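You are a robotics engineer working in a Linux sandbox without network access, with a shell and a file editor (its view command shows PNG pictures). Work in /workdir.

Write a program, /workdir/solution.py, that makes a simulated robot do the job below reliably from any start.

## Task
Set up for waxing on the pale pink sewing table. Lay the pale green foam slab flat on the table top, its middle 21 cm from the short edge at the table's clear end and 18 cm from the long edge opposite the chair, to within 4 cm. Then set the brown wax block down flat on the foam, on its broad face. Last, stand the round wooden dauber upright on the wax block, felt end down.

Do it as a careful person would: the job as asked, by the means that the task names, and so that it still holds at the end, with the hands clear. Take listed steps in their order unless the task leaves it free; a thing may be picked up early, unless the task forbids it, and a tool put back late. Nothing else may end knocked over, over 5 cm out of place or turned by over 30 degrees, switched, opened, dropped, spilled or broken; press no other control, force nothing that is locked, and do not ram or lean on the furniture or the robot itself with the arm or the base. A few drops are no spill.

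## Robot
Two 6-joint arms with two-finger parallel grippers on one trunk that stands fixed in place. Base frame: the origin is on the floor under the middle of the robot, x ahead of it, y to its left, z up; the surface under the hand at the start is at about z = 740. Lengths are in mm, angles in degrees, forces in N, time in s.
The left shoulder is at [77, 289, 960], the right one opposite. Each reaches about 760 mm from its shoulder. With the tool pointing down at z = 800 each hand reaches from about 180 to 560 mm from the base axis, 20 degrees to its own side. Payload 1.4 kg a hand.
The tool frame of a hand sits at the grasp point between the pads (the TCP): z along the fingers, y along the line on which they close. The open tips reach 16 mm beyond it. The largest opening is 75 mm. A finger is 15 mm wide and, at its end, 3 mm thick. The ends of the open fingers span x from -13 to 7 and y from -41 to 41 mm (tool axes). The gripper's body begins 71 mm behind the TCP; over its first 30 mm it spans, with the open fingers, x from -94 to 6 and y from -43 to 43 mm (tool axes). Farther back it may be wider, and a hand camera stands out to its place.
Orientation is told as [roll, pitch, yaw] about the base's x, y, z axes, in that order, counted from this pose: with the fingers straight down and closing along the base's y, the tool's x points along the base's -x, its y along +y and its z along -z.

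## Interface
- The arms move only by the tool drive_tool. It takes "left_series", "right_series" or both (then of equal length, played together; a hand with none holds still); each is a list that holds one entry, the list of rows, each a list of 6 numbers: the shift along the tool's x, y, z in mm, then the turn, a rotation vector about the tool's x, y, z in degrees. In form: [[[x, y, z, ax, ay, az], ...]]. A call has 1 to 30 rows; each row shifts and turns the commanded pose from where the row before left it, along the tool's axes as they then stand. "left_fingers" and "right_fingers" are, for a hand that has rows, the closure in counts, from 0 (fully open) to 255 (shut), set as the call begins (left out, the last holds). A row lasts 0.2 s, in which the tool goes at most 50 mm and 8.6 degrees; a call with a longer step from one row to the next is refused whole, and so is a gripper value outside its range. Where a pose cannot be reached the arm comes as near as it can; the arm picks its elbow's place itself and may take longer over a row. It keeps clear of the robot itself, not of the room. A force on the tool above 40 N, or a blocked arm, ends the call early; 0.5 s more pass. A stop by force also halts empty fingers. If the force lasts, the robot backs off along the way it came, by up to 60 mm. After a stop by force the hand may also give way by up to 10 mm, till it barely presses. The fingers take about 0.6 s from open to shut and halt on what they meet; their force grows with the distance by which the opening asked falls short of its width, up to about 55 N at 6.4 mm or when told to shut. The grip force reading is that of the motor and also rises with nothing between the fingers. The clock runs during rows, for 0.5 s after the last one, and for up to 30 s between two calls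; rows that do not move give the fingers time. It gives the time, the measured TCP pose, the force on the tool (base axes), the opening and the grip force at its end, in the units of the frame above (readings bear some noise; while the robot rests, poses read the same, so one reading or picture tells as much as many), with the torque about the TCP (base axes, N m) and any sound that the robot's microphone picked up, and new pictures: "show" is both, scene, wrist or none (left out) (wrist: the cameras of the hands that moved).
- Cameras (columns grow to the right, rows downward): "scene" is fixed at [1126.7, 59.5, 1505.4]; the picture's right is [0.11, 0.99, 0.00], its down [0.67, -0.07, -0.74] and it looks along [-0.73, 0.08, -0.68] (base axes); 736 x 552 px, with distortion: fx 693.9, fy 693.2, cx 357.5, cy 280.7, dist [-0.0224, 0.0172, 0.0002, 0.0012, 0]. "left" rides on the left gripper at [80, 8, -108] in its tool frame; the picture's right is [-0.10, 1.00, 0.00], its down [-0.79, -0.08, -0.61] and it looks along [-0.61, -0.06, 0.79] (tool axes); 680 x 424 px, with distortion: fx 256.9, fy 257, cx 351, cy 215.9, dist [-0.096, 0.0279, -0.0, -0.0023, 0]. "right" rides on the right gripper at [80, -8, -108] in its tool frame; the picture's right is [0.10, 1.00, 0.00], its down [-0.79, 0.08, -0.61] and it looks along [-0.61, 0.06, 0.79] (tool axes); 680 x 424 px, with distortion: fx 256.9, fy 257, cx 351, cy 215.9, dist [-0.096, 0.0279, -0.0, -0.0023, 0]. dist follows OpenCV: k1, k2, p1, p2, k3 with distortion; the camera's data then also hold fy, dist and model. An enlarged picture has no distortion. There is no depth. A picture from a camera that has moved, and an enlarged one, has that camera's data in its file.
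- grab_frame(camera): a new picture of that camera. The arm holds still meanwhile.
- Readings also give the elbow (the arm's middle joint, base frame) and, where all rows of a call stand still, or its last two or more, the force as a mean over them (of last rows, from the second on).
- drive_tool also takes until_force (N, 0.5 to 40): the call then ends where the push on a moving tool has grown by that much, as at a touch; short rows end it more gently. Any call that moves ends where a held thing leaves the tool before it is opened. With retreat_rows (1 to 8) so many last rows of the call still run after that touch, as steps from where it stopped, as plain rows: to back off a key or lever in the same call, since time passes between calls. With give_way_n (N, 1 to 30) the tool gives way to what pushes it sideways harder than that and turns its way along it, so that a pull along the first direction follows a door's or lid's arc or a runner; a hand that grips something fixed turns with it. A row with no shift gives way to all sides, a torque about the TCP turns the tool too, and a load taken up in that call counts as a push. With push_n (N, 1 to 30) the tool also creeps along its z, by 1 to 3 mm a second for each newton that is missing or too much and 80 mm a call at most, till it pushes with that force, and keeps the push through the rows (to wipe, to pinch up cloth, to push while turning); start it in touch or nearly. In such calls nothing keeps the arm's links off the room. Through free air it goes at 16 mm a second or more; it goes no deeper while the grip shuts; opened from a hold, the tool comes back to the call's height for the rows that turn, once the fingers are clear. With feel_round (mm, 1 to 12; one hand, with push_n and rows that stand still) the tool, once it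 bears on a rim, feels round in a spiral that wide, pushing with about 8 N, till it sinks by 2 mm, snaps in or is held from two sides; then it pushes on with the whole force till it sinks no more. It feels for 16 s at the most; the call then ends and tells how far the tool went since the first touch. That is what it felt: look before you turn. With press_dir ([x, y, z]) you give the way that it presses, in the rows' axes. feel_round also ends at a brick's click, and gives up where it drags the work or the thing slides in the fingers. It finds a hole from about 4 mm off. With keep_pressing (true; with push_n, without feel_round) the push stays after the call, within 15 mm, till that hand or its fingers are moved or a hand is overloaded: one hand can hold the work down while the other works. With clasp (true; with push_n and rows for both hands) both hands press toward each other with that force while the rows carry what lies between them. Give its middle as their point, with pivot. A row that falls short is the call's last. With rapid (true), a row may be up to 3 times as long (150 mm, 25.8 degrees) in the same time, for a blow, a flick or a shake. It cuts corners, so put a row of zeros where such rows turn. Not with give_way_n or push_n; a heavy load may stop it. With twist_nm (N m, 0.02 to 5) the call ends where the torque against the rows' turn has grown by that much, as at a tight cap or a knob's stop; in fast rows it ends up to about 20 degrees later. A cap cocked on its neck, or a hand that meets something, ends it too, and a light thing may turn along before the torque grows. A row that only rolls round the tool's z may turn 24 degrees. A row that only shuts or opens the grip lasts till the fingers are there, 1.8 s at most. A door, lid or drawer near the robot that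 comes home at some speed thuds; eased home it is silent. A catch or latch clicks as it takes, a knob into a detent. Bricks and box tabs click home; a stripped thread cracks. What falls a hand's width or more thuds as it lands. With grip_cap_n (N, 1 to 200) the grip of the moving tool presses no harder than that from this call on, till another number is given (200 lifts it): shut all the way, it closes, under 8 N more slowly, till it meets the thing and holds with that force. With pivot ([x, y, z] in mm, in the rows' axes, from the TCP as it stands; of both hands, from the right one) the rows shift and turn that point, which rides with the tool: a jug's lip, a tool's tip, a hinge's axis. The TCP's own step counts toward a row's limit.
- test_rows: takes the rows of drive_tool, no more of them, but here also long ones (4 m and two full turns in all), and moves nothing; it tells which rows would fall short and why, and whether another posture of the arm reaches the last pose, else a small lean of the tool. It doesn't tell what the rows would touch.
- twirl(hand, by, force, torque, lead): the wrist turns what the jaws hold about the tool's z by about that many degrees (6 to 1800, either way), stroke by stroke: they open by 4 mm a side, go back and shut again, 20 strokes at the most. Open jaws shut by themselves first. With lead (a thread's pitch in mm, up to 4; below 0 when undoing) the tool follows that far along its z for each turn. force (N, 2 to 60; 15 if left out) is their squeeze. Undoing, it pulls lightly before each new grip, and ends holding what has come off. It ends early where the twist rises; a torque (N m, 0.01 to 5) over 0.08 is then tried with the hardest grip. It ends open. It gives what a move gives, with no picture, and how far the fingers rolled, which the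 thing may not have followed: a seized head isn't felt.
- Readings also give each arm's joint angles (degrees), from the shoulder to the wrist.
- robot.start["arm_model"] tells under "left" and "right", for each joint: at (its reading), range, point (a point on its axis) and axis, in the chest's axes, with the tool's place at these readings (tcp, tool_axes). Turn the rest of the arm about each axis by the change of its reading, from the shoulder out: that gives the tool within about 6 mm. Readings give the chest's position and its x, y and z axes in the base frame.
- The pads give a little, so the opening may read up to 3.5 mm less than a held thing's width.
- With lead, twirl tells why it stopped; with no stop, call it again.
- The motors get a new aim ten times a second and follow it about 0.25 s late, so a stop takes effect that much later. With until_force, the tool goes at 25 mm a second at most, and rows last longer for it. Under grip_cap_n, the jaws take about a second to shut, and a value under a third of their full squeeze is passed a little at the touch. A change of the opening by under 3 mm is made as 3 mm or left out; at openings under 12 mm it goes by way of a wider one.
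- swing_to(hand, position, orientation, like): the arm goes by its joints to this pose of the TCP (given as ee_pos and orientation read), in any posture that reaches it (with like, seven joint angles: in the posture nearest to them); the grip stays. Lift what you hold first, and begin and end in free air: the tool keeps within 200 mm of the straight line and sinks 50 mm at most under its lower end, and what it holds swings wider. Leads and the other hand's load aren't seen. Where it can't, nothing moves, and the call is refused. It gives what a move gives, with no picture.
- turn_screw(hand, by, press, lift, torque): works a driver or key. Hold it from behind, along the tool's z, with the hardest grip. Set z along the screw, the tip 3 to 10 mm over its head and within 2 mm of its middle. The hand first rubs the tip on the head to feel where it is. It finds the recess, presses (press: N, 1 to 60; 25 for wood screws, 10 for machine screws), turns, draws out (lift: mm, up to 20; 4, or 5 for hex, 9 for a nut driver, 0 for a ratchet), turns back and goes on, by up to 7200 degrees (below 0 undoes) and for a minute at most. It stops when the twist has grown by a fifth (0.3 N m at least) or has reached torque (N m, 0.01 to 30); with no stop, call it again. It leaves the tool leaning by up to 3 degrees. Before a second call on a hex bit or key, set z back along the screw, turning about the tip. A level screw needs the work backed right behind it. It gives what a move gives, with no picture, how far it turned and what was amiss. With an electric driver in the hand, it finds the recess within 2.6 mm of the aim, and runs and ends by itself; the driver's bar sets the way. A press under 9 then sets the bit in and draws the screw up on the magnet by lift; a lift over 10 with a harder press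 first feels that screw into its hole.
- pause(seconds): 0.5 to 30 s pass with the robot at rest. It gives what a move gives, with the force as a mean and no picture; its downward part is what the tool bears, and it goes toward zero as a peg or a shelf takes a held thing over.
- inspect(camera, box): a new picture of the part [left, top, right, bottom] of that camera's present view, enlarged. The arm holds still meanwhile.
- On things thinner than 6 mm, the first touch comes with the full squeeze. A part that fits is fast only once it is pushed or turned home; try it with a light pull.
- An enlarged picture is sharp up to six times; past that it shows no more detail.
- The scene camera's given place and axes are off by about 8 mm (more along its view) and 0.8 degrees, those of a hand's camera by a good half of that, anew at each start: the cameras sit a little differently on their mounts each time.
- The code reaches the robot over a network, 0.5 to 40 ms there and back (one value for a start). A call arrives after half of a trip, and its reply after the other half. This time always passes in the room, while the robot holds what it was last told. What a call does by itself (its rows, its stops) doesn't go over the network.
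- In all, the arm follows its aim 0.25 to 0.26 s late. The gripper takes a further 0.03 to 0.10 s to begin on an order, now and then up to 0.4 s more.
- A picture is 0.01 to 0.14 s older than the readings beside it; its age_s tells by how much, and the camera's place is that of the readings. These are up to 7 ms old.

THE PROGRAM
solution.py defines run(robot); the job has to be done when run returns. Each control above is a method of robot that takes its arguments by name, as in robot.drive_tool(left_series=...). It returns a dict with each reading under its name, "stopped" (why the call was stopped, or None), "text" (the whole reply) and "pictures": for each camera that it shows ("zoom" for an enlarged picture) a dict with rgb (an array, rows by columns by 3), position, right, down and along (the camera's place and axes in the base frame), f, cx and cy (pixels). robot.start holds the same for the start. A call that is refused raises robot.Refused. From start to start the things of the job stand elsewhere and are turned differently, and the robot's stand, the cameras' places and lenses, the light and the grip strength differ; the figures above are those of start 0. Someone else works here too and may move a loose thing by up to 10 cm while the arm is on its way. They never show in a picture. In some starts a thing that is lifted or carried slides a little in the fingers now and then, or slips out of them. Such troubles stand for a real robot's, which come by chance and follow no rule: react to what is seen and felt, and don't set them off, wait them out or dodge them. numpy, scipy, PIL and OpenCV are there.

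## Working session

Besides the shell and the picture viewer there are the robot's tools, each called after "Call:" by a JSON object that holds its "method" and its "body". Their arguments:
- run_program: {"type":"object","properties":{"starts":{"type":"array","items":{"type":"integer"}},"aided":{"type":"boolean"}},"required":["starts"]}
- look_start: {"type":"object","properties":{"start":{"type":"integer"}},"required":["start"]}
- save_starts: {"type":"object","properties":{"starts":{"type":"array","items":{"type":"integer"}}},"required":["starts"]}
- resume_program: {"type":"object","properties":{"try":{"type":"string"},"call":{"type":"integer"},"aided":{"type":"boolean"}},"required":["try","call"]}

Start 0 reads:
time: 0.0
left_ee_pos: [319.8, 92.7, 955.2]
left_orientation: [-0.7, -0.1, -0.2]
left_contact_force: [0.5, 0.0, -0.2]
left_wrist_torque: [0.01, 0.01, -0.01]
left_finger_gap: 75.0
left_grip_force: 0.1
left_joint angles: [34.1, 20.8, 0.0, 85.5, 73.2, 89.5, 33.9]
left_elbow: [154.2, 235.9, 1206.9]
right_ee_pos: [350.0, -181.9, 942.5]
right_orientation: [0.5, -0.1, 0.0]
right_contact_force: [-1.0, -0.8, -0.7]
right_wrist_torque: [0.02, 0.0, 0.0]
right_finger_gap: 75.0
right_grip_force: 0.0
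right_joint angles: [19.2, 18.2, 0.0, 91.9, 69.7, 89.5, 19.3]
right_elbow: [157.1, -266.1, 1210.9]
chest position: [0.1, 0.0, 959.8]
chest axes: [[1.0, 0.0, 0.0], [0.0, 1.0, 0.0], [0.0, 0.0, 1.0]]
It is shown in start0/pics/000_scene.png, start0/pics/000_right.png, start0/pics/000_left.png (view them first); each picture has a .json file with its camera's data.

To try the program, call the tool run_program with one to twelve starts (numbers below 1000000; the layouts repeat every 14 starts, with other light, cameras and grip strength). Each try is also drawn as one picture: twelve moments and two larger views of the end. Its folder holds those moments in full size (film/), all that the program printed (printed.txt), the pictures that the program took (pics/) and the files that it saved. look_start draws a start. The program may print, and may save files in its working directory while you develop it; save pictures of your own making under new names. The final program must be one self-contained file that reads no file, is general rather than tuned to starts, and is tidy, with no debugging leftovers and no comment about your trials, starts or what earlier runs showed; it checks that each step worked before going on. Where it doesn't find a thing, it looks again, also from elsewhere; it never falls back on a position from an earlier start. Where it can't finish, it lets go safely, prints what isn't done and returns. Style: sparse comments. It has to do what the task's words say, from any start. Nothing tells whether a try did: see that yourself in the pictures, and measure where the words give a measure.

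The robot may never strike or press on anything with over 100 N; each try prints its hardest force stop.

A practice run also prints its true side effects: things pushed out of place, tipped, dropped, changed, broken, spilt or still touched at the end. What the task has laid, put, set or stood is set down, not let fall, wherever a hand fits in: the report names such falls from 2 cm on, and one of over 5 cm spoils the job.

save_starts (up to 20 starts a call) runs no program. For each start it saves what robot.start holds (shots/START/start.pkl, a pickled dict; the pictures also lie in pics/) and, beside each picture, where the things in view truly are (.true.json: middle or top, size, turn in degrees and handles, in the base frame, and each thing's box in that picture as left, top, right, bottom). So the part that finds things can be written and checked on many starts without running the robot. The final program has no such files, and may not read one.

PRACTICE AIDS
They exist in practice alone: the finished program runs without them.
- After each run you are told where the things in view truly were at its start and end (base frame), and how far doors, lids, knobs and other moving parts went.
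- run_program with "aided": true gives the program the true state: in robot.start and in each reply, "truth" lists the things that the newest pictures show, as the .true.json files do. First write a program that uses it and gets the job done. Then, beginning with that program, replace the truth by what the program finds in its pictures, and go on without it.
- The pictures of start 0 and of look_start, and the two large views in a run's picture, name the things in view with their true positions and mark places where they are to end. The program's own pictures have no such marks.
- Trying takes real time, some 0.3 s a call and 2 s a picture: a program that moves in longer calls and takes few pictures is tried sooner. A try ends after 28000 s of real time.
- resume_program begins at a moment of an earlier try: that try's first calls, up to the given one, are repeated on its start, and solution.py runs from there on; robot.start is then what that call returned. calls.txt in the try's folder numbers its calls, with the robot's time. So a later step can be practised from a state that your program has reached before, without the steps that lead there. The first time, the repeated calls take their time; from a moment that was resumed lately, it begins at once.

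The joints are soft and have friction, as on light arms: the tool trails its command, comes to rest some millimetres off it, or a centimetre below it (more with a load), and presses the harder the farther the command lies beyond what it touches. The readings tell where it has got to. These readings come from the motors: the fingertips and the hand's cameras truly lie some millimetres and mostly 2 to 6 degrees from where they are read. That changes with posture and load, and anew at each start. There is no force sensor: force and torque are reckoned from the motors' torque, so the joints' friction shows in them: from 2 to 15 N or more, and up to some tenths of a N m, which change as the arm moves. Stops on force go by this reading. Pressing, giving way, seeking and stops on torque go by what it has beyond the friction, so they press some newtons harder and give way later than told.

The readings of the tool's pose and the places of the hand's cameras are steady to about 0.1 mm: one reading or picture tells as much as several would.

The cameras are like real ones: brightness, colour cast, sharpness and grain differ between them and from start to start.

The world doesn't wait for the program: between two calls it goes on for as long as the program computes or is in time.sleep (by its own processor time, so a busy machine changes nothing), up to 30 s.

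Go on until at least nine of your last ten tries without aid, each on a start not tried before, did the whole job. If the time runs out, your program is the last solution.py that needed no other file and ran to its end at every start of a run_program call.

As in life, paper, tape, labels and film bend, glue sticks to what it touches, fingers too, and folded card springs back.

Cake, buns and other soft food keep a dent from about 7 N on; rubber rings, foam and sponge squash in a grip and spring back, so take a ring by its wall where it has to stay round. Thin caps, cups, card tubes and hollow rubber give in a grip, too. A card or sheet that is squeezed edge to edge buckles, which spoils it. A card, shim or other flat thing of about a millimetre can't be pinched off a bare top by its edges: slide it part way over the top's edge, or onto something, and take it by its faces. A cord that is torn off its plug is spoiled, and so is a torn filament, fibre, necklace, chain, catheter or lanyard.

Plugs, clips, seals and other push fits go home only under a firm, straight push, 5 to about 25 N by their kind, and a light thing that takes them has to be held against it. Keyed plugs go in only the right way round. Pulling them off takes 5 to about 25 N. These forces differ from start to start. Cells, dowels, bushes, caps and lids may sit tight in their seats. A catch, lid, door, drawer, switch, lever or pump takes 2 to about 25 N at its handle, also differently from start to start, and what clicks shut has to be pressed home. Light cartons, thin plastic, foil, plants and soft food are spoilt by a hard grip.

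```bash
cd /workdir; ls -laR . | head -60; cat start0/pics/*.json; nproc; free -g; python3 -V; python3 -c "import cv2, scipy, numpy; print(cv2.__version__, scipy.__version__, numpy.__version__)"
```

```text
.:
total 16
drwxr-xr-x  4 agent agent 4096 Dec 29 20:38 .
drwxr-xr-x 22 root  root  4096 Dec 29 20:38 ..
drwxr-xr-x  2 agent agent 4096 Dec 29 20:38 pics
drwxr-xr-x  3 agent agent 4096 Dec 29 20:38 start0

./pics:
total 8
drwxr-xr-x 2 agent agent 4096 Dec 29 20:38 .
drwxr-xr-x 4 agent agent 4096 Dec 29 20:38 ..

./start0:
total 12
drwxr-xr-x 3 agent agent 4096 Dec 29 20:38 .
drwxr-xr-x 4 agent agent 4096 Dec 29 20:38 ..
drwxr-xr-x 2 agent agent 4096 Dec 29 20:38 pics

./start0/pics:
total 1336
drwxr-xr-x 2 agent agent   4096 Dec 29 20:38 .
drwxr-xr-x 3 agent agent   4096 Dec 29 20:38 ..
-rw-r--r-- 1 agent agent    271 Jan  1  1970 000_left.json
-rw-r--r-- 1 agent agent 421325 Jan  1  1970 000_left.png
-rw-r--r-- 1 agent agent    272 Jan  1  1970 000_right.json
-rw-r--r-- 1 agent agent 356987 Jan  1  1970 000_right.png
-rw-r--r-- 1 agent agent    273 Jan  1  1970 000_scene.json
-rw-r--r-- 1 agent agent 564791 Jan  1  1970 000_scene.png
{"position": [239.9, 102.8, 1063.8], "right": [0.1, 0.9949, -0.0116], "down": [0.7863, -0.0719, 0.6135], "along": [0.6096, -0.0704, -0.7896], "f": 256.9, "cx": 351.0, "cy": 215.9, "fy": 257.0, "dist": [-0.096, 0.0279, -0.0, -0.0023, 0], "model": "radial", "age_s": 0.027}{"position": [269.6, -191.0, 1050.3], "right": [-0.0969, 0.9953, 0.0096], "down": [0.7872, 0.0707, 0.6126], "along": [0.6091, 0.067, -0.7903], "f": 256.9, "cx": 351.0, "cy": 215.9, "fy": 257.0, "dist": [-0.096, 0.0279, -0.0, -0.0023, 0], "model": "radial", "age_s": 0.043}{"position": [1126.7, 59.5, 1505.4], "right": [0.1083, 0.9941, 0.0], "down": [0.6724, -0.0732, -0.7365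], "along": [-0.7322, 0.0797, -0.6764], "f": 693.9, "cx": 357.5, "cy": 280.7, "fy": 693.2, "dist": [-0.0224, 0.0172, 0.0002, 0.0012, 0], "model": "radial", "age_s": 0.105}2
               total        used        free      shared  buff/cache   available
Mem:               3           0           3           0           0           3
Swap:              0           0           0
Python 3.13.15
4.12.0 1.16.1 2.3.5
```

View /workdir/start0/pics/000_scene.png

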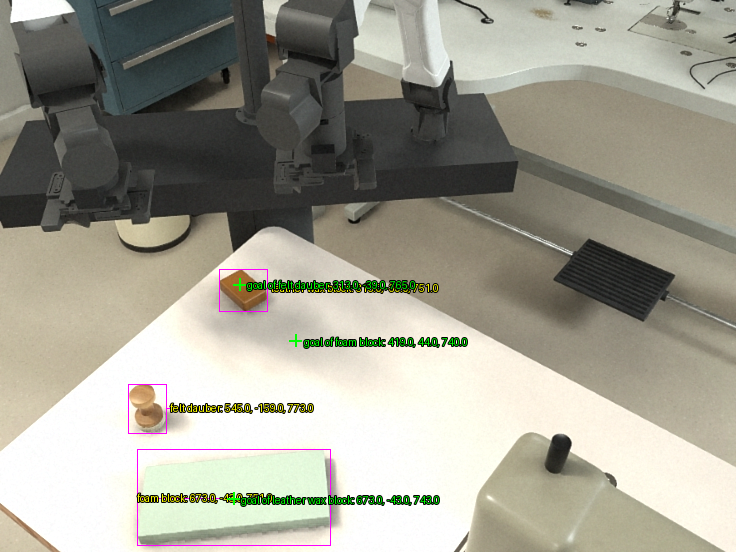

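View /workdir/start0/pics/000_right.png

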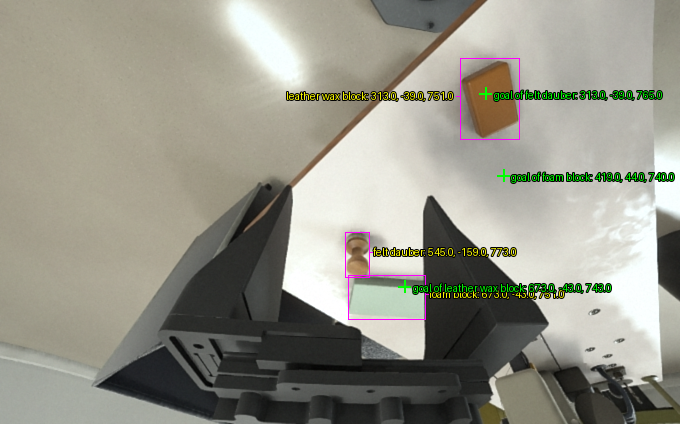

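View /workdir/start0/pics/000_left.png

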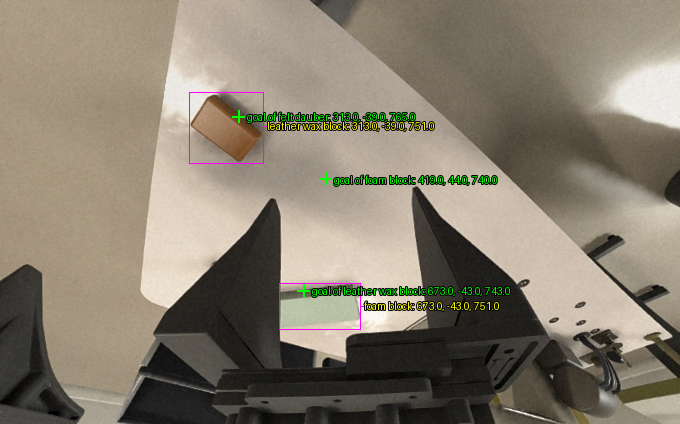

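Call:
{"method": "save_starts", "body": {"starts": [0,1,2,3,4,5,6,7,8,9,10,11,12,13,14,15,16,17,18,19]}}

```text
shots/0: start.pkl, pics/000_scene.true.json, pics/000_right.true.json, pics/000_left.true.json
shots/1: start.pkl, pics/000_scene.true.json, pics/000_right.true.json, pics/000_left.true.json
shots/2: start.pkl, pics/000_scene.true.json, pics/000_right.true.json, pics/000_left.true.json
shots/3: start.pkl, pics/000_scene.true.json, pics/000_right.true.json, pics/000_left.true.json
shots/4: start.pkl, pics/000_scene.true.json, pics/000_right.true.json, pics/000_left.true.json
shots/5: start.pkl, pics/000_scene.true.json, pics/000_right.true.json, pics/000_left.true.json
shots/6: start.pkl, pics/000_scene.true.json, pics/000_right.true.json, pics/000_left.true.json
shots/7: start.pkl, pics/000_scene.true.json, pics/000_right.true.json, pics/000_left.true.json
shots/8: start.pkl, pics/000_scene.true.json, pics/000_right.true.json, pics/000_left.true.json
shots/9: start.pkl, pics/000_scene.true.json, pics/000_right.true.json, pics/000_left.true.json
shots/10: start.pkl, pics/000_scene.true.json, pics/000_right.true.json, pics/000_left.true.json
shots/11: start.pkl, pics/000_scene.true.json, pics/000_right.true.json, pics/000_left.true.json
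shots/12: start.pkl, pics/000_scene.true.json, pics/000_right.true.json, pics/000_left.true.json
shots/13: start.pkl, pics/000_scene.true.json, pics/000_right.true.json, pics/000_left.true.json
shots/14: start.pkl, pics/000_scene.true.json, pics/000_right.true.json, pics/000_left.true.json
shots/15: start.pkl, pics/000_scene.true.json, pics/000_right.true.json, pics/000_left.true.json
shots/16: start.pkl, pics/000_scene.true.json, pics/000_right.true.json, pics/000_left.true.json
shots/17: start.pkl, pics/000_scene.true.json, pics/000_right.true.json, pics/000_left.true.json
shots/18: start.pkl, pics/000_scene.true.json, pics/000_right.true.json, pics/000_left.true.json
shots/19: start.pkl, pics/000_scene.true.json, pics/000_right.true.json, pics/000_left.true.json
```

```bash
cd /workdir; ls shots/0 shots/0/pics; cat shots/0/pics/*.true.json; python3 -c "
import pickle
d=pickle.load(open('shots/0/start.pkl','rb'))
for k,v in d.items():
    if k=='pictures':
        for c,p in v.items():
            print(c,{a:(b if a!='rgb' else b.shape) for a,b in p.items()})
    else: print(repr(k),':',v)
"
```

```text
shots/0:
pics
start.pkl

shots/0/pics:
000_left.json
000_left.png
000_left.true.json
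000_right.json
000_right.png
000_right.true.json
000_scene.json
000_scene.png
000_scene.true.json
{"time_s": 0.0, "things": [{"name": "foam block", "centre": [673.0, -43.0, 751.0], "corners": [[719.0, -152.0, 751.0], [719.0, 66.0, 750.0], [628.0, 66.0, 750.0], [628.0, -152.0, 751.0]], "top_z": 761.0, "box": [279, 283, 360, 329]}, {"name": "second sewing table top", "top": [523.0, 226.0, 740.0], "size": [500.0, 180.0], "yaw": -135.0}, {"name": "leather wax block", "centre": [313.0, -39.0, 751.0], "size": [70.0, 45.0, 22.0], "yaw": -144.0, "tilt": 0, "foot_top_z": [740.0, 762.0], "box": [189, 92, 263, 163]}, {"name": "felt dauber", "centre": [545.0, -159.0, 773.0], "size": [38.0, 38.0, 66.0], "yaw": 63.0, "tilt": 0, "foot_top_z": [740.0, 806.0]}]}{"time_s": 0.0, "things": [{"name": "foam block", "centre": [673.0, -43.0, 751.0], "corners": [[719.0, -152.0, 751.0], [719.0, 66.0, 750.0], [628.0, 66.0, 750.0], [628.0, -152.0, 751.0]], "top_z": 761.0, "box": [348, 275, 425, 319]}, {"name": "second sewing table top", "top": [523.0, 226.0, 740.0], "size": [500.0, 180.0], "yaw": -135.0}, {"name": "leather wax block", "centre": [313.0, -39.0, 751.0], "size": [70.0, 45.0, 22.0], "yaw": -144.0, "tilt": 0, "foot_top_z": [740.0, 762.0], "box": [460, 58, 519, 139]}, {"name": "felt dauber", "centre": [545.0, -159.0, 773.0], "size": [38.0, 38.0, 66.0], "yaw": 63.0, "tilt": 0, "foot_top_z": [740.0, 806.0], "box": [345, 232, 369, 277]}]}{"time_s": 0.0, "things": [{"name": "foam block", "centre": [673.0, -43.0, 751.0], "corners": [[719.0, -152.0, 751.0], [719.0, 66.0, 750.0], [628.0, 66.0, 750.0], [628.0, -152.0, 751.0]], "top_z": 761.0, "box": [137, 449, 330, 545]}, {"name": "second sewing table top", "top": [523.0, 226.0, 740.0], "size": [500.0, 180.0], "yaw": -135.0}, {"name": "leather wax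 block", "centre": [313.0, -39.0, 751.0], "size": [70.0, 45.0, 22.0], "yaw": -144.0, "tilt": 0, "foot_top_z": [740.0, 762.0], "box": [219, 269, 267, 311]}, {"name": "felt dauber", "centre": [545.0, -159.0, 773.0], "size": [38.0, 38.0, 66.0], "yaw": 63.0, "tilt": 0, "foot_top_z": [740.0, 806.0], "box": [128, 384, 166, 433]}]}'stopped' : None
'text' : time: 0.0
left_ee_pos: [319.8, 92.7, 955.2]
left_orientation: [-0.7, -0.1, -0.2]
left_contact_force: [0.5, 0.0, -0.2]
left_wrist_torque: [0.01, 0.01, -0.01]
left_finger_gap: 75.0
left_grip_force: 0.1
left_joint angles: [34.1, 20.8, 0.0, 85.5, 73.2, 89.5, 33.9]
left_elbow: [154.2, 235.9, 1206.9]
right_ee_pos: [350.0, -181.9, 942.5]
right_orientation: [0.5, -0.1, 0.0]
right_contact_force: [-1.0, -0.8, -0.7]
right_wrist_torque: [0.02, 0.0, 0.0]
right_finger_gap: 75.0
right_grip_force: 0.0
right_joint angles: [19.2, 18.2, 0.0, 91.9, 69.7, 89.5, 19.3]
right_elbow: [157.1, -266.1, 1210.9]
chest position: [0.1, 0.0, 959.8]
chest axes: [[1.0, 0.0, 0.0], [0.0, 1.0, 0.0], [0.0, 0.0, 1.0]]
'time' : 0.0
'left_ee_pos' : [319.8, 92.7, 955.2]
'left_orientation' : [-0.7, -0.1, -0.2]
'left_contact_force' : [0.5, 0.0, -0.2]
'left_wrist_torque' : [0.01, 0.01, -0.01]
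'left_finger_gap' : 75.0
'left_grip_force' : 0.1
'left_joint angles' : [34.1, 20.8, 0.0, 85.5, 73.2, 89.5, 33.9]
'left_elbow' : [154.2, 235.9, 1206.9]
'right_ee_pos' : [350.0, -181.9, 942.5]
'right_orientation' : [0.5, -0.1, 0.0]
'right_contact_force' : [-1.0, -0.8, -0.7]
'right_wrist_torque' : [0.02, 0.0, 0.0]
'right_finger_gap' : 75.0
'right_grip_force' : 0.0
'right_joint angles' : [19.2, 18.2, 0.0, 91.9, 69.7, 89.5, 19.3]
'right_elbow' : [157.1, -266.1, 1210.9]
'chest position' : [0.1, 0.0, 959.8]
'chest axes' : [[1.0, 0.0, 0.0], [0.0, 1.0, 0.0], [0.0, 0.0, 1.0]]
scene {'position': array([1126.7,   59.5, 1505.4]), 'right': array([0.1083, 0.9941, 0.    ]), 'down': array([ 0.6724, -0.0732, -0.7365]), 'along': array([-0.7322,  0.0797, -0.6764]), 'f': 693.9, 'cx': 357.5, 'cy': 280.7, 'fy': 693.2, 'dist': array([-0.0224,  0.0172,  0.0002,  0.0012,  0.    ]), 'model': 'radial', 'age_s': 0.105, 'rgb': (552, 736, 3)}
right {'position': array([ 269.6, -191. , 1050.3]), 'right': array([-0.0969,  0.9953,  0.0096]), 'down': array([0.7872, 0.0707, 0.6126]), 'along': array([ 0.6091,  0.067 , -0.7903]), 'f': 256.9, 'cx': 351.0, 'cy': 215.9, 'fy': 257.0, 'dist': array([-0.096 ,  0.0279, -0.    , -0.0023,  0.    ]), 'model': 'radial', 'age_s': 0.043, 'rgb': (424, 680, 3)}
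left {'position': array([ 239.9,  102.8, 1063.8]), 'right': array([ 0.1   ,  0.9949, -0.0116]), 'down': array([ 0.7863, -0.0719,  0.6135]), 'along': array([ 0.6096, -0.0704, -0.7896]), 'f': 256.9, 'cx': 351.0, 'cy': 215.9, 'fy': 257.0, 'dist': array([-0.096 ,  0.0279, -0.    , -0.0023,  0.    ]), 'model': 'radial', 'age_s': 0.027, 'rgb': (424, 680, 3)}
'arm_model' : {'left': {'at': [34.07, 20.83, 0.0, 85.48, 73.2, 89.51, 33.91], 'range': [[-148.0, 173.0], [-88.0, 118.0], [0.0, 0.0], [2.0, 175.0], [-88.0, 88.0], [2.0, 178.0], [-118.0, 118.0]], 'point': [[60.0, 300.0, -40.9], [76.6, 288.8, 0.0], [76.6, 288.8, 0.0], [154.3, 236.2, 246.7], [363.1, 95.0, 235.5], [396.3, 72.6, 161.8], [363.7, 94.3, 126.2]], 'axis': [[0.0, 0.0, -1.0], [0.5602, 0.8283, 0.0], [0.0, 0.0, 0.0], [0.5602, 0.8283, 0.0], [0.5602, 0.8283, 0.0], [0.8283, -0.5602, 0.0084], [-0.0022, 0.0118, 0.9999]], 'slides': [False, False, False, False, False, False, False], 'tcp': [320.0, 92.8, -4.9], 'tool_axes': [[-1.0, 0.0028, -0.0022], [0.0028, 0.9999, -0.0118], [0.0022, -0.0118, -0.9999]]}, 'right': {'at': [19.23, 18.2, 0.0, 91.89, 69.66, 89.53, 19.28], 'range': [[-148.0, 173.0], [-88.0, 118.0], [0.0, 0.0], [2.0, 175.0], [-88.0, 88.0], [2.0, 178.0], [-118.0, 118.0]], 'point': [[60.0, -300.0, -40.9], [78.9, -293.4, 0.0], [78.9, -293.4, 0.0], [156.7, -266.2, 250.8], [393.4, -183.6, 223.0], [431.1, -170.6, 149.2], [393.8, -183.2, 113.7]], 'axis': [[0.0, 0.0, 1.0], [-0.3294, 0.9442, 0.0], [0.0, 0.0, 0.0], [-0.3294, 0.9442, 0.0], [-0.3294, 0.9442, 0.0], [-0.9442, -0.3294, -0.0044], [0.0015, 0.0093, -1.0]], 'slides': [False, False, False, False, False, False, False], 'tcp': [350.0, -182.0, -17.4], 'tool_axes': [[-1.0, 0.0009, -0.0014], [0.0009, 1.0, 0.0093], [0.0015, 0.0093, -1.0]]}}
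```

```bash
cd /workdir; mkdir -p tmp; cat > tmp/sheet.py <<'E'
import pickle, numpy as np, cv2,sys
def sheet(starts,cam,out,cols=3,sc=0.8):
    ims=[]
    for s in starts:
        d=pickle.load(open(f'shots/{s}/start.pkl','rb'))
        im=d['pictures'][cam]['rgb'][:,:,::-1].copy()
        im=cv2.resize(im,None,fx=sc,fy=sc,interpolation=cv2.INTER_AREA)
        cv2.putText(im,str(s),(5,25),0,0.9,(0,0,255),2)
        ims.append(im)
    while len(ims)%cols: ims.append(np.zeros_like(ims[0]))
    cv2.imwrite(out,np.vstack([np.hstack(ims[i:i+cols]) for i in range(0,len(ims),cols)]))
sheet(range(0,6),'scene','tmp/s0.png')
sheet(range(6,12),'scene','tmp/s1.png')
sheet(range(12,20),'scene','tmp/s2.png')
E
python3 tmp/sheet.py
```

```text
(no output)
```

View /workdir/tmp/s0.png

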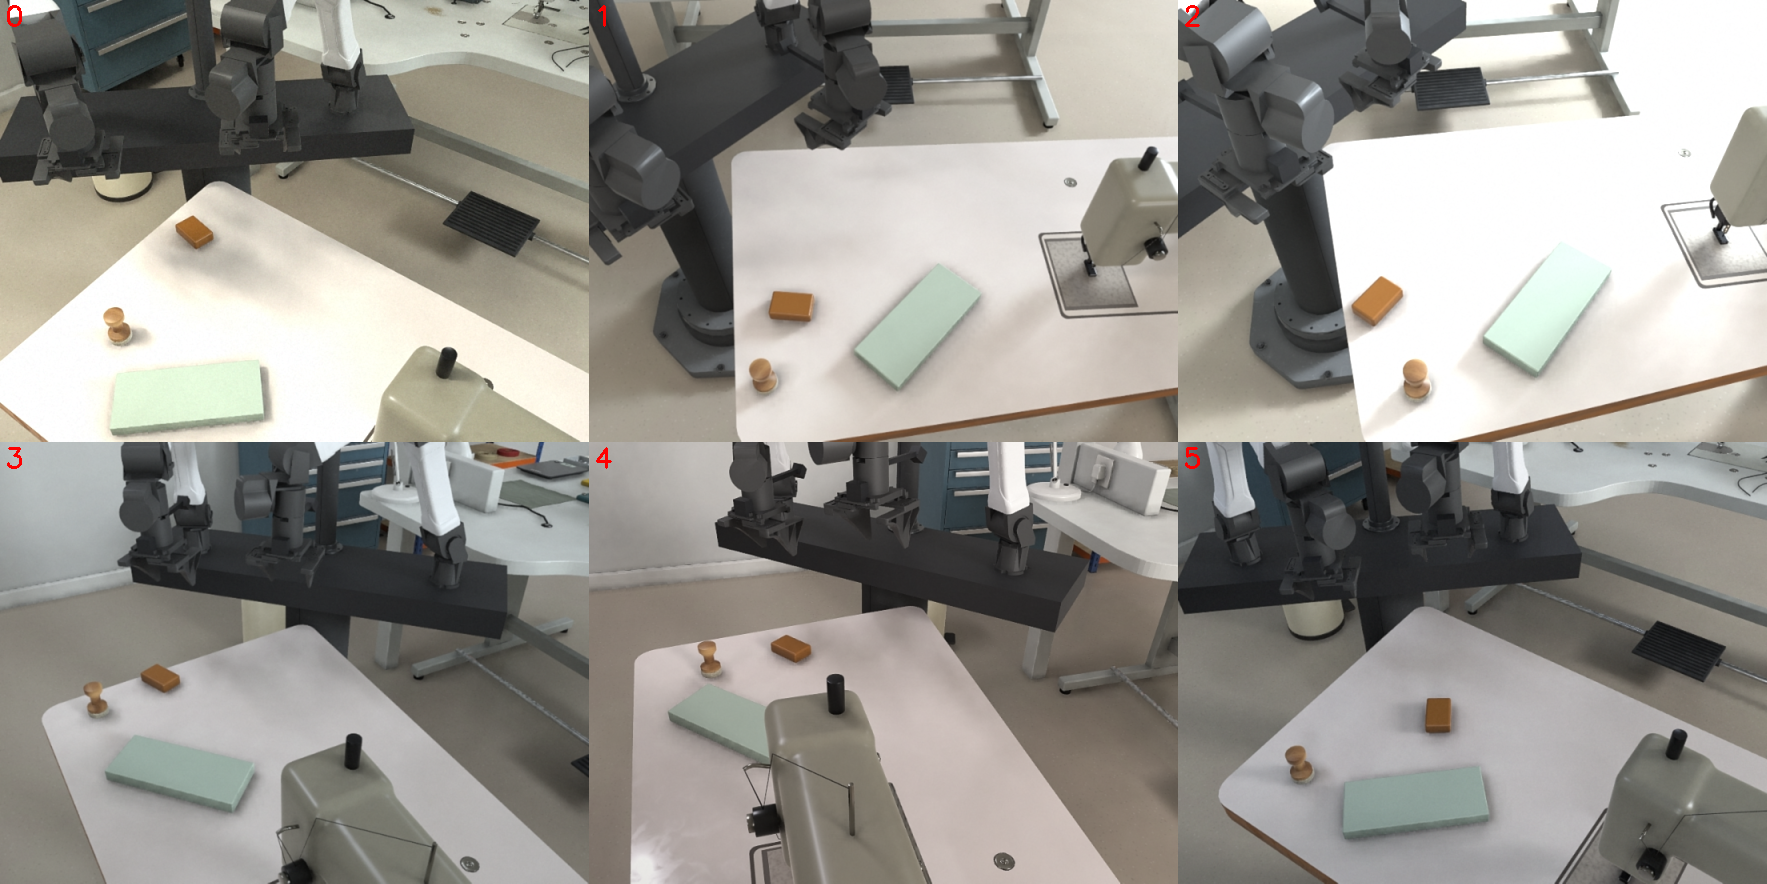

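View /workdir/tmp/s1.png

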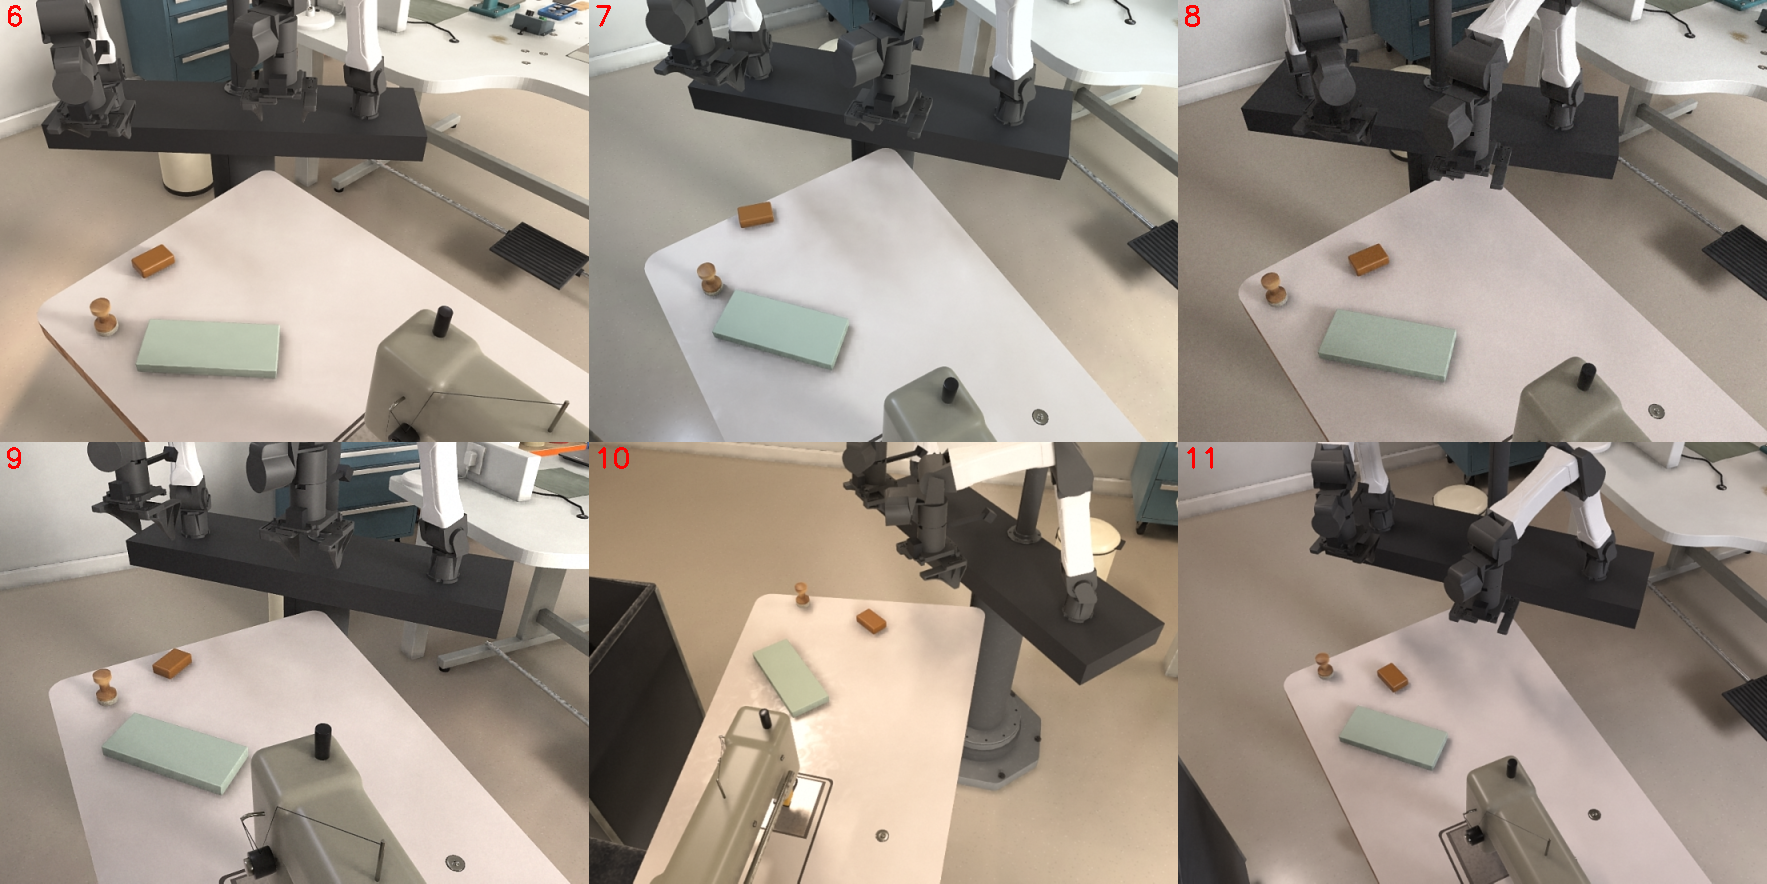

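View /workdir/tmp/s2.png

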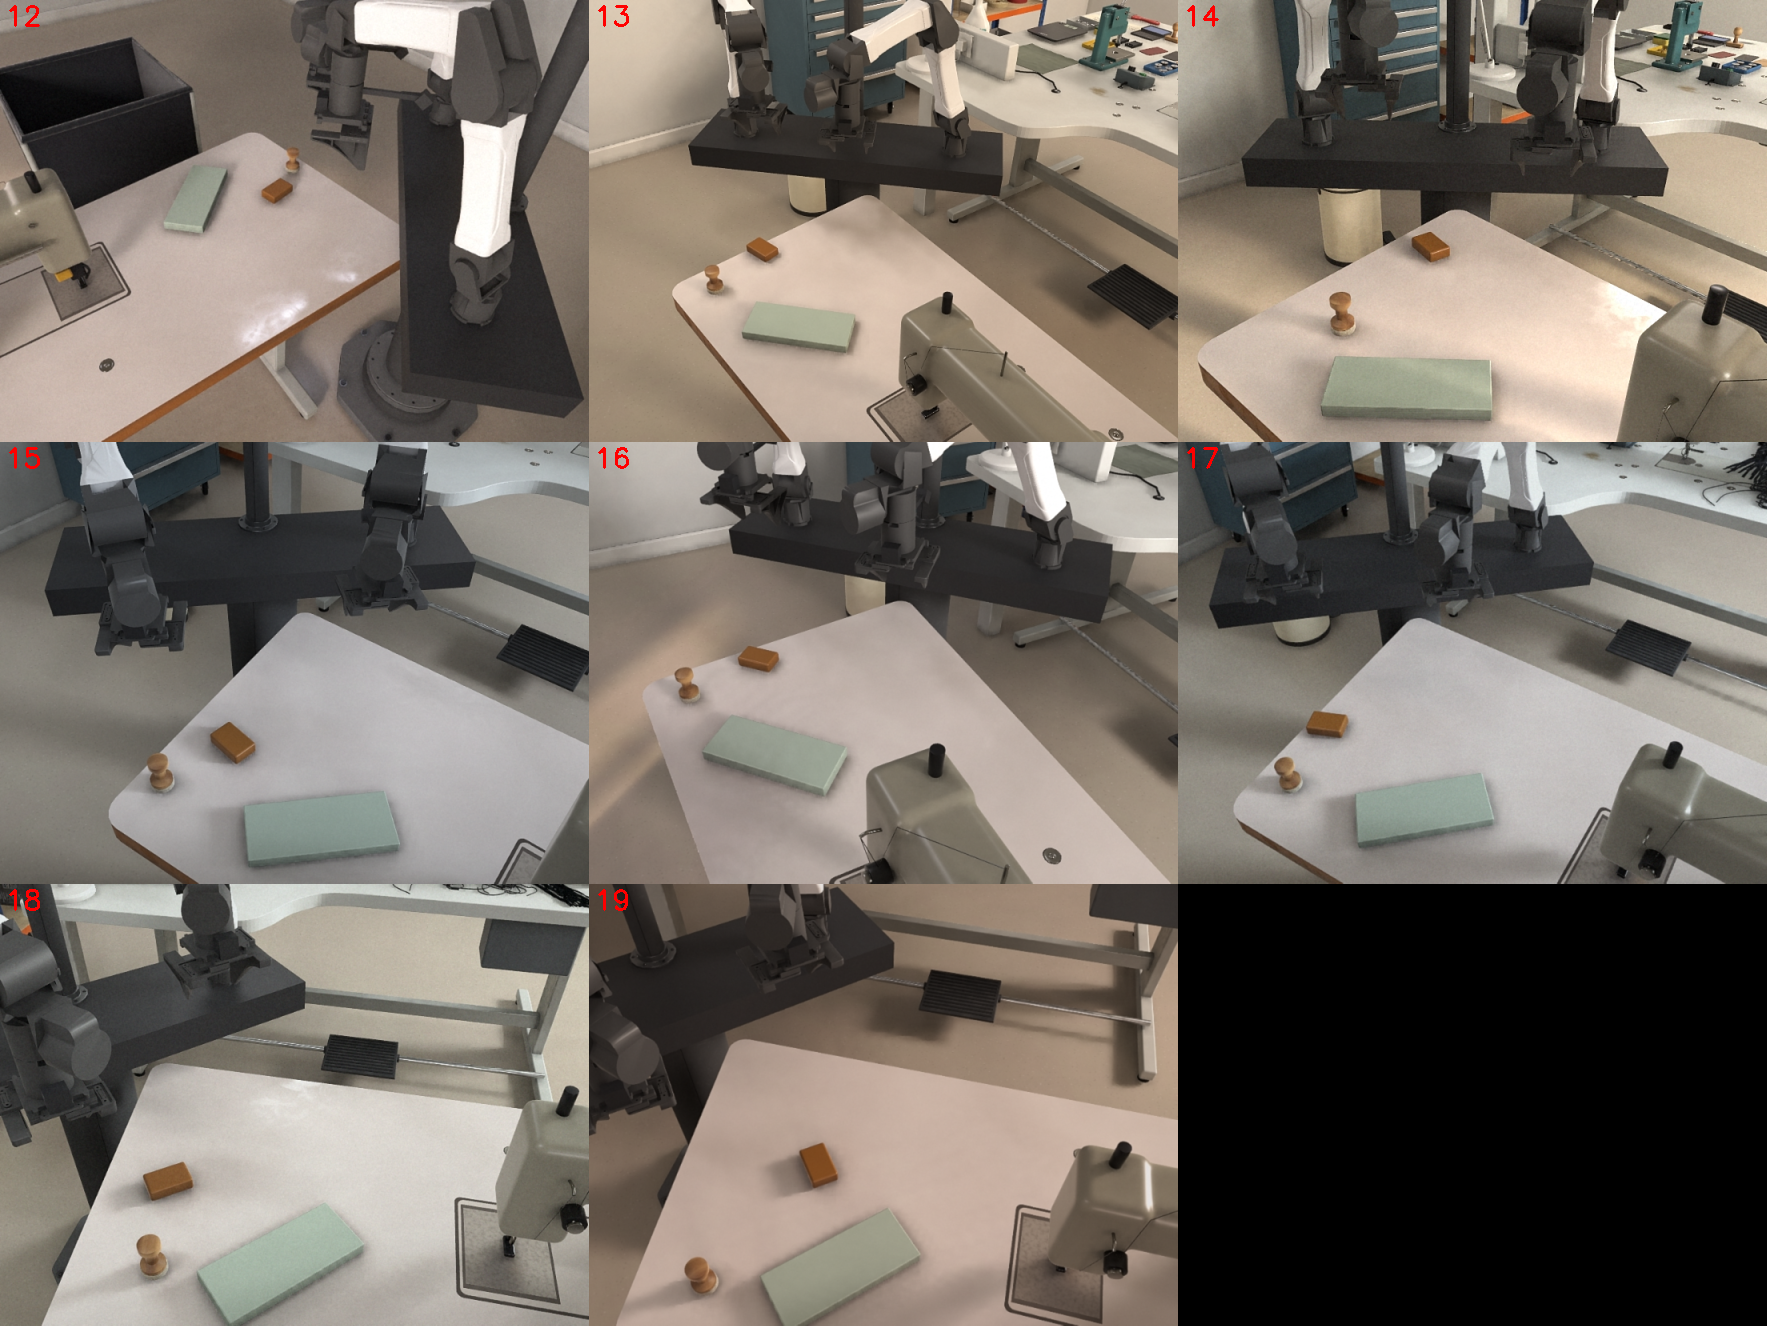

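```bash
cd /workdir; python3 -c "
import json,pickle,numpy as np
for s in range(20):
    T={}
    for c in ['left','right','scene']:
        for t in json.load(open(f'shots/{s}/pics/000_{c}.true.json'))['things']: T[t['name']]=t
    d=pickle.load(open(f'shots/{s}/start.pkl','rb'))
    print('---',s,d['left_ee_pos'],d['right_ee_pos'],d['pictures']['scene']['position'],d['chest position'])
    for k,t in T.items():
        if 'corners' in t:
            c=np.array(t['corners']); e=c[1]-c[0]; f=c[2]-c[1]
            print('  foam',t['centre'],round(np.linalg.norm(e)),round(np.linalg.norm(f)),'yaw',round(np.degrees(np.arctan2(e[1],e[0]))),t['top_z'])
        else: print('  ',k[:14],[v for a,v in t.items() if a not in('name','box')])
"
```

```text
--- 0 [319.8, 92.7, 955.2] [350.0, -181.9, 942.5] [1126.7   59.5 1505.4] [0.1, 0.0, 959.8]
  foam [673.0, -43.0, 751.0] 218 91 yaw 90 761.0
   second sewing  [[523.0, 226.0, 740.0], [500.0, 180.0], -135.0]
   leather wax bl [[313.0, -39.0, 751.0], [70.0, 45.0, 22.0], -144.0, 0, [740.0, 762.0]]
   felt dauber [[545.0, -159.0, 773.0], [38.0, 38.0, 66.0], 63.0, 0, [740.0, 806.0]]
--- 1 [370.7, 130.4, 919.3] [332.0, -212.6, 972.9] [ 882.6 -345.5 1567.6] [-0.1, -0.1, 960.1]
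  foam [673.0, 28.0, 751.0] 218 91 yaw 90 761.0
   second sewing  [[523.0, 297.0, 740.0], [500.0, 180.0], -135.0]
   leather wax bl [[495.0, -92.0, 751.0], [70.0, 45.0, 22.0], 37.0, 0, [740.0, 762.0]]
   felt dauber [[559.0, -209.0, 773.0], [38.0, 38.0, 66.0], -84.0, 0, [740.0, 806.0]]
--- 2 [271.2, 19.2, 920.0] [315.9, -238.8, 938.7] [ 847.7 -511.1 1504.2] [-0.0, -0.0, 959.8]
  foam [673.0, -43.0, 751.0] 218 91 yaw 90 761.0
   second sewing  [[523.0, 226.0, 740.0], [500.0, 180.0], -135.0]
   leather wax bl [[463.0, -194.0, 751.0], [70.0, 45.0, 22.0], 91.0, 0, [740.0, 762.0]]
   felt dauber [[598.0, -264.0, 773.0], [38.0, 38.0, 66.0], -159.0, 0, [740.0, 806.0]]
--- 3 [270.6, 20.3, 918.9] [332.6, -212.1, 918.0] [1222.7  310.9 1379.9] [0.0, 0.1, 960.2]
  foam [673.0, -43.0, 751.0] 218 91 yaw 90 761.0
   second sewing  [[523.0, 226.0, 740.0], [500.0, 180.0], -135.0]
   leather wax bl [[454.0, -201.0, 751.0], [70.0, 45.0, 22.0], -110.0, 0, [740.0, 762.0]]
   felt dauber [[576.0, -264.0, 773.0], [38.0, 38.0, 66.0], -134.0, 0, [740.0, 806.0]]
--- 4 [303.1, 140.0, 975.6] [320.7, -90.0, 919.2] [1131.7  598.7 1313.5] [-0.0, 0.0, 960.0]
  foam [638.0, 63.0, 751.0] 218 91 yaw 90 761.0
   second sewing  [[488.0, 332.0, 740.0], [500.0, 180.0], -135.0]
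   leather wax bl [[414.0, -6.0, 751.0], [70.0, 45.0, 22.0], -98.0, 0, [740.0, 762.0]]
   felt dauber [[545.0, -90.0, 773.0], [38.0, 38.0, 66.0], 149.0, 0, [740.0, 806.0]]
--- 5 [310.1, 123.5, 977.8] [316.2, -96.9, 918.9] [1181.5   62.7 1484.7] [-0.1, -0.0, 960.1]
  foam [673.0, 28.0, 751.0] 218 91 yaw 90 761.0
   second sewing  [[523.0, 297.0, 740.0], [500.0, 180.0], -135.0]
   leather wax bl [[496.0, 81.0, 751.0], [70.0, 45.0, 22.0], -7.0, 0, [740.0, 762.0]]
   felt dauber [[590.0, -155.0, 773.0], [38.0, 38.0, 66.0], -84.0, 0, [740.0, 806.0]]
--- 6 [311.7, 121.4, 984.7] [342.9, -195.9, 955.3] [1210.6  179.8 1475.9] [0.0, 0.1, 960.0]
  foam [673.0, 28.0, 751.0] 218 91 yaw 90 761.0
   second sewing  [[523.0, 297.0, 740.0], [500.0, 180.0], -135.0]
   leather wax bl [[479.0, -114.0, 751.0], [70.0, 45.0, 22.0], 134.0, 0, [740.0, 762.0]]
   felt dauber [[637.0, -156.0, 773.0], [38.0, 38.0, 66.0], 75.0, 0, [740.0, 806.0]]
--- 7 [313.9, 109.9, 973.1] [322.2, -226.0, 1015.5] [1047.8  286.7 1560.9] [0.0, 0.1, 959.9]
  foam [638.0, -8.0, 751.0] 219 91 yaw 90 761.0
   second sewing  [[488.0, 262.0, 740.0], [500.0, 180.0], -135.0]
   leather wax bl [[404.0, -165.0, 751.0], [70.0, 45.0, 22.0], -58.0, 0, [740.0, 762.0]]
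   felt dauber [[591.0, -168.0, 773.0], [38.0, 38.0, 66.0], 54.0, 0, [740.0, 806.0]]
--- 8 [361.3, 159.1, 919.1] [315.5, -103.9, 939.0] [1107.3  281.4 1551.1] [0.1, -0.1, 960.0]
  foam [638.0, 63.0, 751.0] 219 91 yaw 90 761.0
   second sewing  [[488.0, 332.0, 740.0], [500.0, 180.0], -135.0]
   leather wax bl [[462.0, -32.0, 751.0], [70.0, 45.0, 22.0], 133.0, 0, [740.0, 762.0]]
   felt dauber [[583.0, -171.0, 773.0], [38.0, 38.0, 66.0], 148.0, 0, [740.0, 806.0]]
--- 9 [316.1, 110.2, 978.9] [324.5, -222.8, 978.0] [1162.3  408.6 1382.9] [0.2, 0.1, 959.9]
  foam [638.0, -8.0, 751.0] 219 91 yaw 90 761.0
   second sewing  [[488.0, 262.0, 740.0], [500.0, 180.0], -135.0]
   leather wax bl [[431.0, -145.0, 751.0], [70.0, 45.0, 22.0], -7.0, 0, [740.0, 762.0]]
   felt dauber [[564.0, -201.0, 773.0], [38.0, 38.0, 66.0], 107.0, 0, [740.0, 806.0]]
--- 10 [309.8, 126.4, 968.1] [301.8, -135.3, 988.8] [ 956.4  920.2 1751. ] [-0.1, 0.1, 959.8]
  foam [673.0, 28.0, 751.0] 218 91 yaw 90 761.0
   second sewing  [[523.0, 297.0, 740.0], [500.0, 180.0], -135.0]
   leather wax bl [[414.0, -31.0, 751.0], [70.0, 45.0, 22.0], 100.0, 0, [740.0, 762.0]]
   felt dauber [[525.0, -200.0, 773.0], [38.0, 38.0, 66.0], -77.0, 0, [740.0, 806.0]]
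--- 11 [374.7, 118.9, 919.4] [323.3, -226.1, 965.6] [1269.   389.1 1812.6] [-0.1, 0.1, 959.9]
  foam [638.0, -8.0, 751.0] 219 91 yaw 90 761.0
   second sewing  [[488.0, 262.0, 740.0], [500.0, 180.0], -135.0]
   leather wax bl [[482.0, -82.0, 751.0], [70.0, 45.0, 22.0], 59.0, 0, [740.0, 762.0]]
   felt dauber [[520.0, -242.0, 773.0], [38.0, 38.0, 66.0], -67.0, 0, [740.0, 806.0]]
--- 12 [264.5, 62.4, 984.4] [302.2, -140.3, 973.5] [ 289.5  779.5 1469.5] [0.0, -0.2, 960.2]
  foam [638.0, -8.0, 751.0] 219 91 yaw 90 761.0
   second sewing  [[488.0, 262.0, 740.0], [500.0, 180.0], -135.0]
   leather wax bl [[452.0, -64.0, 751.0], [70.0, 45.0, 22.0], -123.0, 0, [740.0, 762.0]]
   felt dauber [[430.0, -171.0, 773.0], [38.0, 38.0, 66.0], 12.0, 0, [740.0, 806.0]]
--- 13 [267.6, 53.6, 962.6] [294.6, -156.6, 1006.8] [1492.4  320.7 1657.4] [0.0, 0.2, 960.0]
  foam [673.0, 28.0, 751.0] 218 91 yaw 90 761.0
   second sewing  [[523.0, 297.0, 740.0], [500.0, 180.0], -135.0]
   leather wax bl [[443.0, -132.0, 751.0], [70.0, 45.0, 22.0], 60.0, 0, [740.0, 762.0]]
   felt dauber [[589.0, -194.0, 773.0], [38.0, 38.0, 66.0], 122.0, 0, [740.0, 806.0]]
--- 14 [366.1, 152.4, 945.6] [301.8, -140.3, 1011.6] [1252.8   24.7 1330.2] [0.0, 0.0, 959.9]
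  foam [673.0, -43.0, 751.0] 218 91 yaw 90 761.0
   second sewing  [[523.0, 226.0, 740.0], [500.0, 180.0], -135.0]
   leather wax bl [[313.0, -39.0, 751.0], [70.0, 45.0, 22.0], -144.0, 0, [740.0, 762.0]]
   felt dauber [[545.0, -159.0, 773.0], [38.0, 38.0, 66.0], 63.0, 0, [740.0, 806.0]]
--- 15 [362.1, 157.3, 919.3] [400.4, -201.0, 919.1] [1133.5  -76.4 1517.2] [-0.1, -0.0, 959.9]
  foam [673.0, 28.0, 751.0] 218 91 yaw 90 761.0
   second sewing  [[523.0, 297.0, 740.0], [500.0, 180.0], -135.0]
   leather wax bl [[495.0, -92.0, 751.0], [70.0, 45.0, 22.0], 37.0, 0, [740.0, 762.0]]
   felt dauber [[559.0, -209.0, 773.0], [38.0, 38.0, 66.0], -84.0, 0, [740.0, 806.0]]
--- 16 [328.5, 56.3, 920.0] [315.5, -237.3, 988.5] [1185.7  325.8 1436.4] [-0.2, 0.0, 960.2]
  foam [673.0, -43.0, 751.0] 218 91 yaw 90 761.0
   second sewing  [[523.0, 226.0, 740.0], [500.0, 180.0], -135.0]
   leather wax bl [[463.0, -194.0, 751.0], [70.0, 45.0, 22.0], 91.0, 0, [740.0, 762.0]]
   felt dauber [[598.0, -264.0, 773.0], [38.0, 38.0, 66.0], -159.0, 0, [740.0, 806.0]]
--- 17 [322.6, 72.8, 919.0] [327.1, -220.2, 972.2] [1149.4  -60.1 1512.1] [0.2, -0.1, 960.0]
  foam [673.0, -43.0, 751.0] 218 91 yaw 90 761.0
   second sewing  [[523.0, 226.0, 740.0], [500.0, 180.0], -135.0]
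   leather wax bl [[454.0, -201.0, 751.0], [70.0, 45.0, 22.0], -110.0, 0, [740.0, 762.0]]
   felt dauber [[576.0, -264.0, 773.0], [38.0, 38.0, 66.0], -134.0, 0, [740.0, 806.0]]
--- 18 [301.4, 146.2, 1008.3] [372.6, -128.4, 918.8] [1041.7 -210.1 1452.3] [0.1, 0.2, 960.1]
  foam [638.0, 63.0, 751.0] 218 91 yaw 90 761.0
   second sewing  [[488.0, 332.0, 740.0], [500.0, 180.0], -135.0]
   leather wax bl [[414.0, -6.0, 751.0], [70.0, 45.0, 22.0], -98.0, 0, [740.0, 762.0]]
   felt dauber [[545.0, -90.0, 773.0], [38.0, 38.0, 66.0], 149.0, 0, [740.0, 806.0]]
--- 19 [305.3, 137.4, 998.3] [363.2, -147.2, 919.0] [1004.1 -123.9 1591. ] [0.1, -0.0, 959.9]
  foam [673.0, 28.0, 751.0] 218 91 yaw 90 761.0
   second sewing  [[523.0, 297.0, 740.0], [500.0, 180.0], -135.0]
   leather wax bl [[496.0, 81.0, 751.0], [70.0, 45.0, 22.0], -7.0, 0, [740.0, 762.0]]
   felt dauber [[590.0, -155.0, 773.0], [38.0, 38.0, 66.0], -84.0, 0, [740.0, 806.0]]
```

Call:
{"method": "look_start", "body": {"start": 12}}

```text
time: 0.0
left_ee_pos: [264.5, 62.4, 984.4]
left_orientation: [-0.5, 0.1, -0.2]
left_contact_force: [0.8, 0.1, -0.4]
left_wrist_torque: [-0.03, -0.02, -0.01]
left_finger_gap: 75.1
left_grip_force: 0.0
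left_joint angles: [43.5, 15.6, 0.0, 85.9, 78.3, 89.6, 43.3]
left_elbow: [126.0, 237.0, 1214.1]
right_ee_pos: [302.2, -140.3, 973.5]
right_orientation: [0.3, 0.0, 0.0]
right_contact_force: [-0.5, -0.1, 0.5]
right_wrist_torque: [-0.02, 0.02, 0.01]
right_finger_gap: 75.1
right_grip_force: 0.0
right_joint angles: [29.0, 12.0, 0.0, 92.7, 75.1, 89.7, 29.0]
right_elbow: [126.1, -264.0, 1217.9]
chest position: [0.0, -0.2, 960.2]
chest axes: [[1.0, 0.0, 0.0], [0.0, 1.0, 0.0], [0.0, 0.0, 1.0]]
pictures: runs/002_start12/pics/000_scene.png, runs/002_start12/pics/000_right.png, runs/002_start12/pics/000_left.png
```

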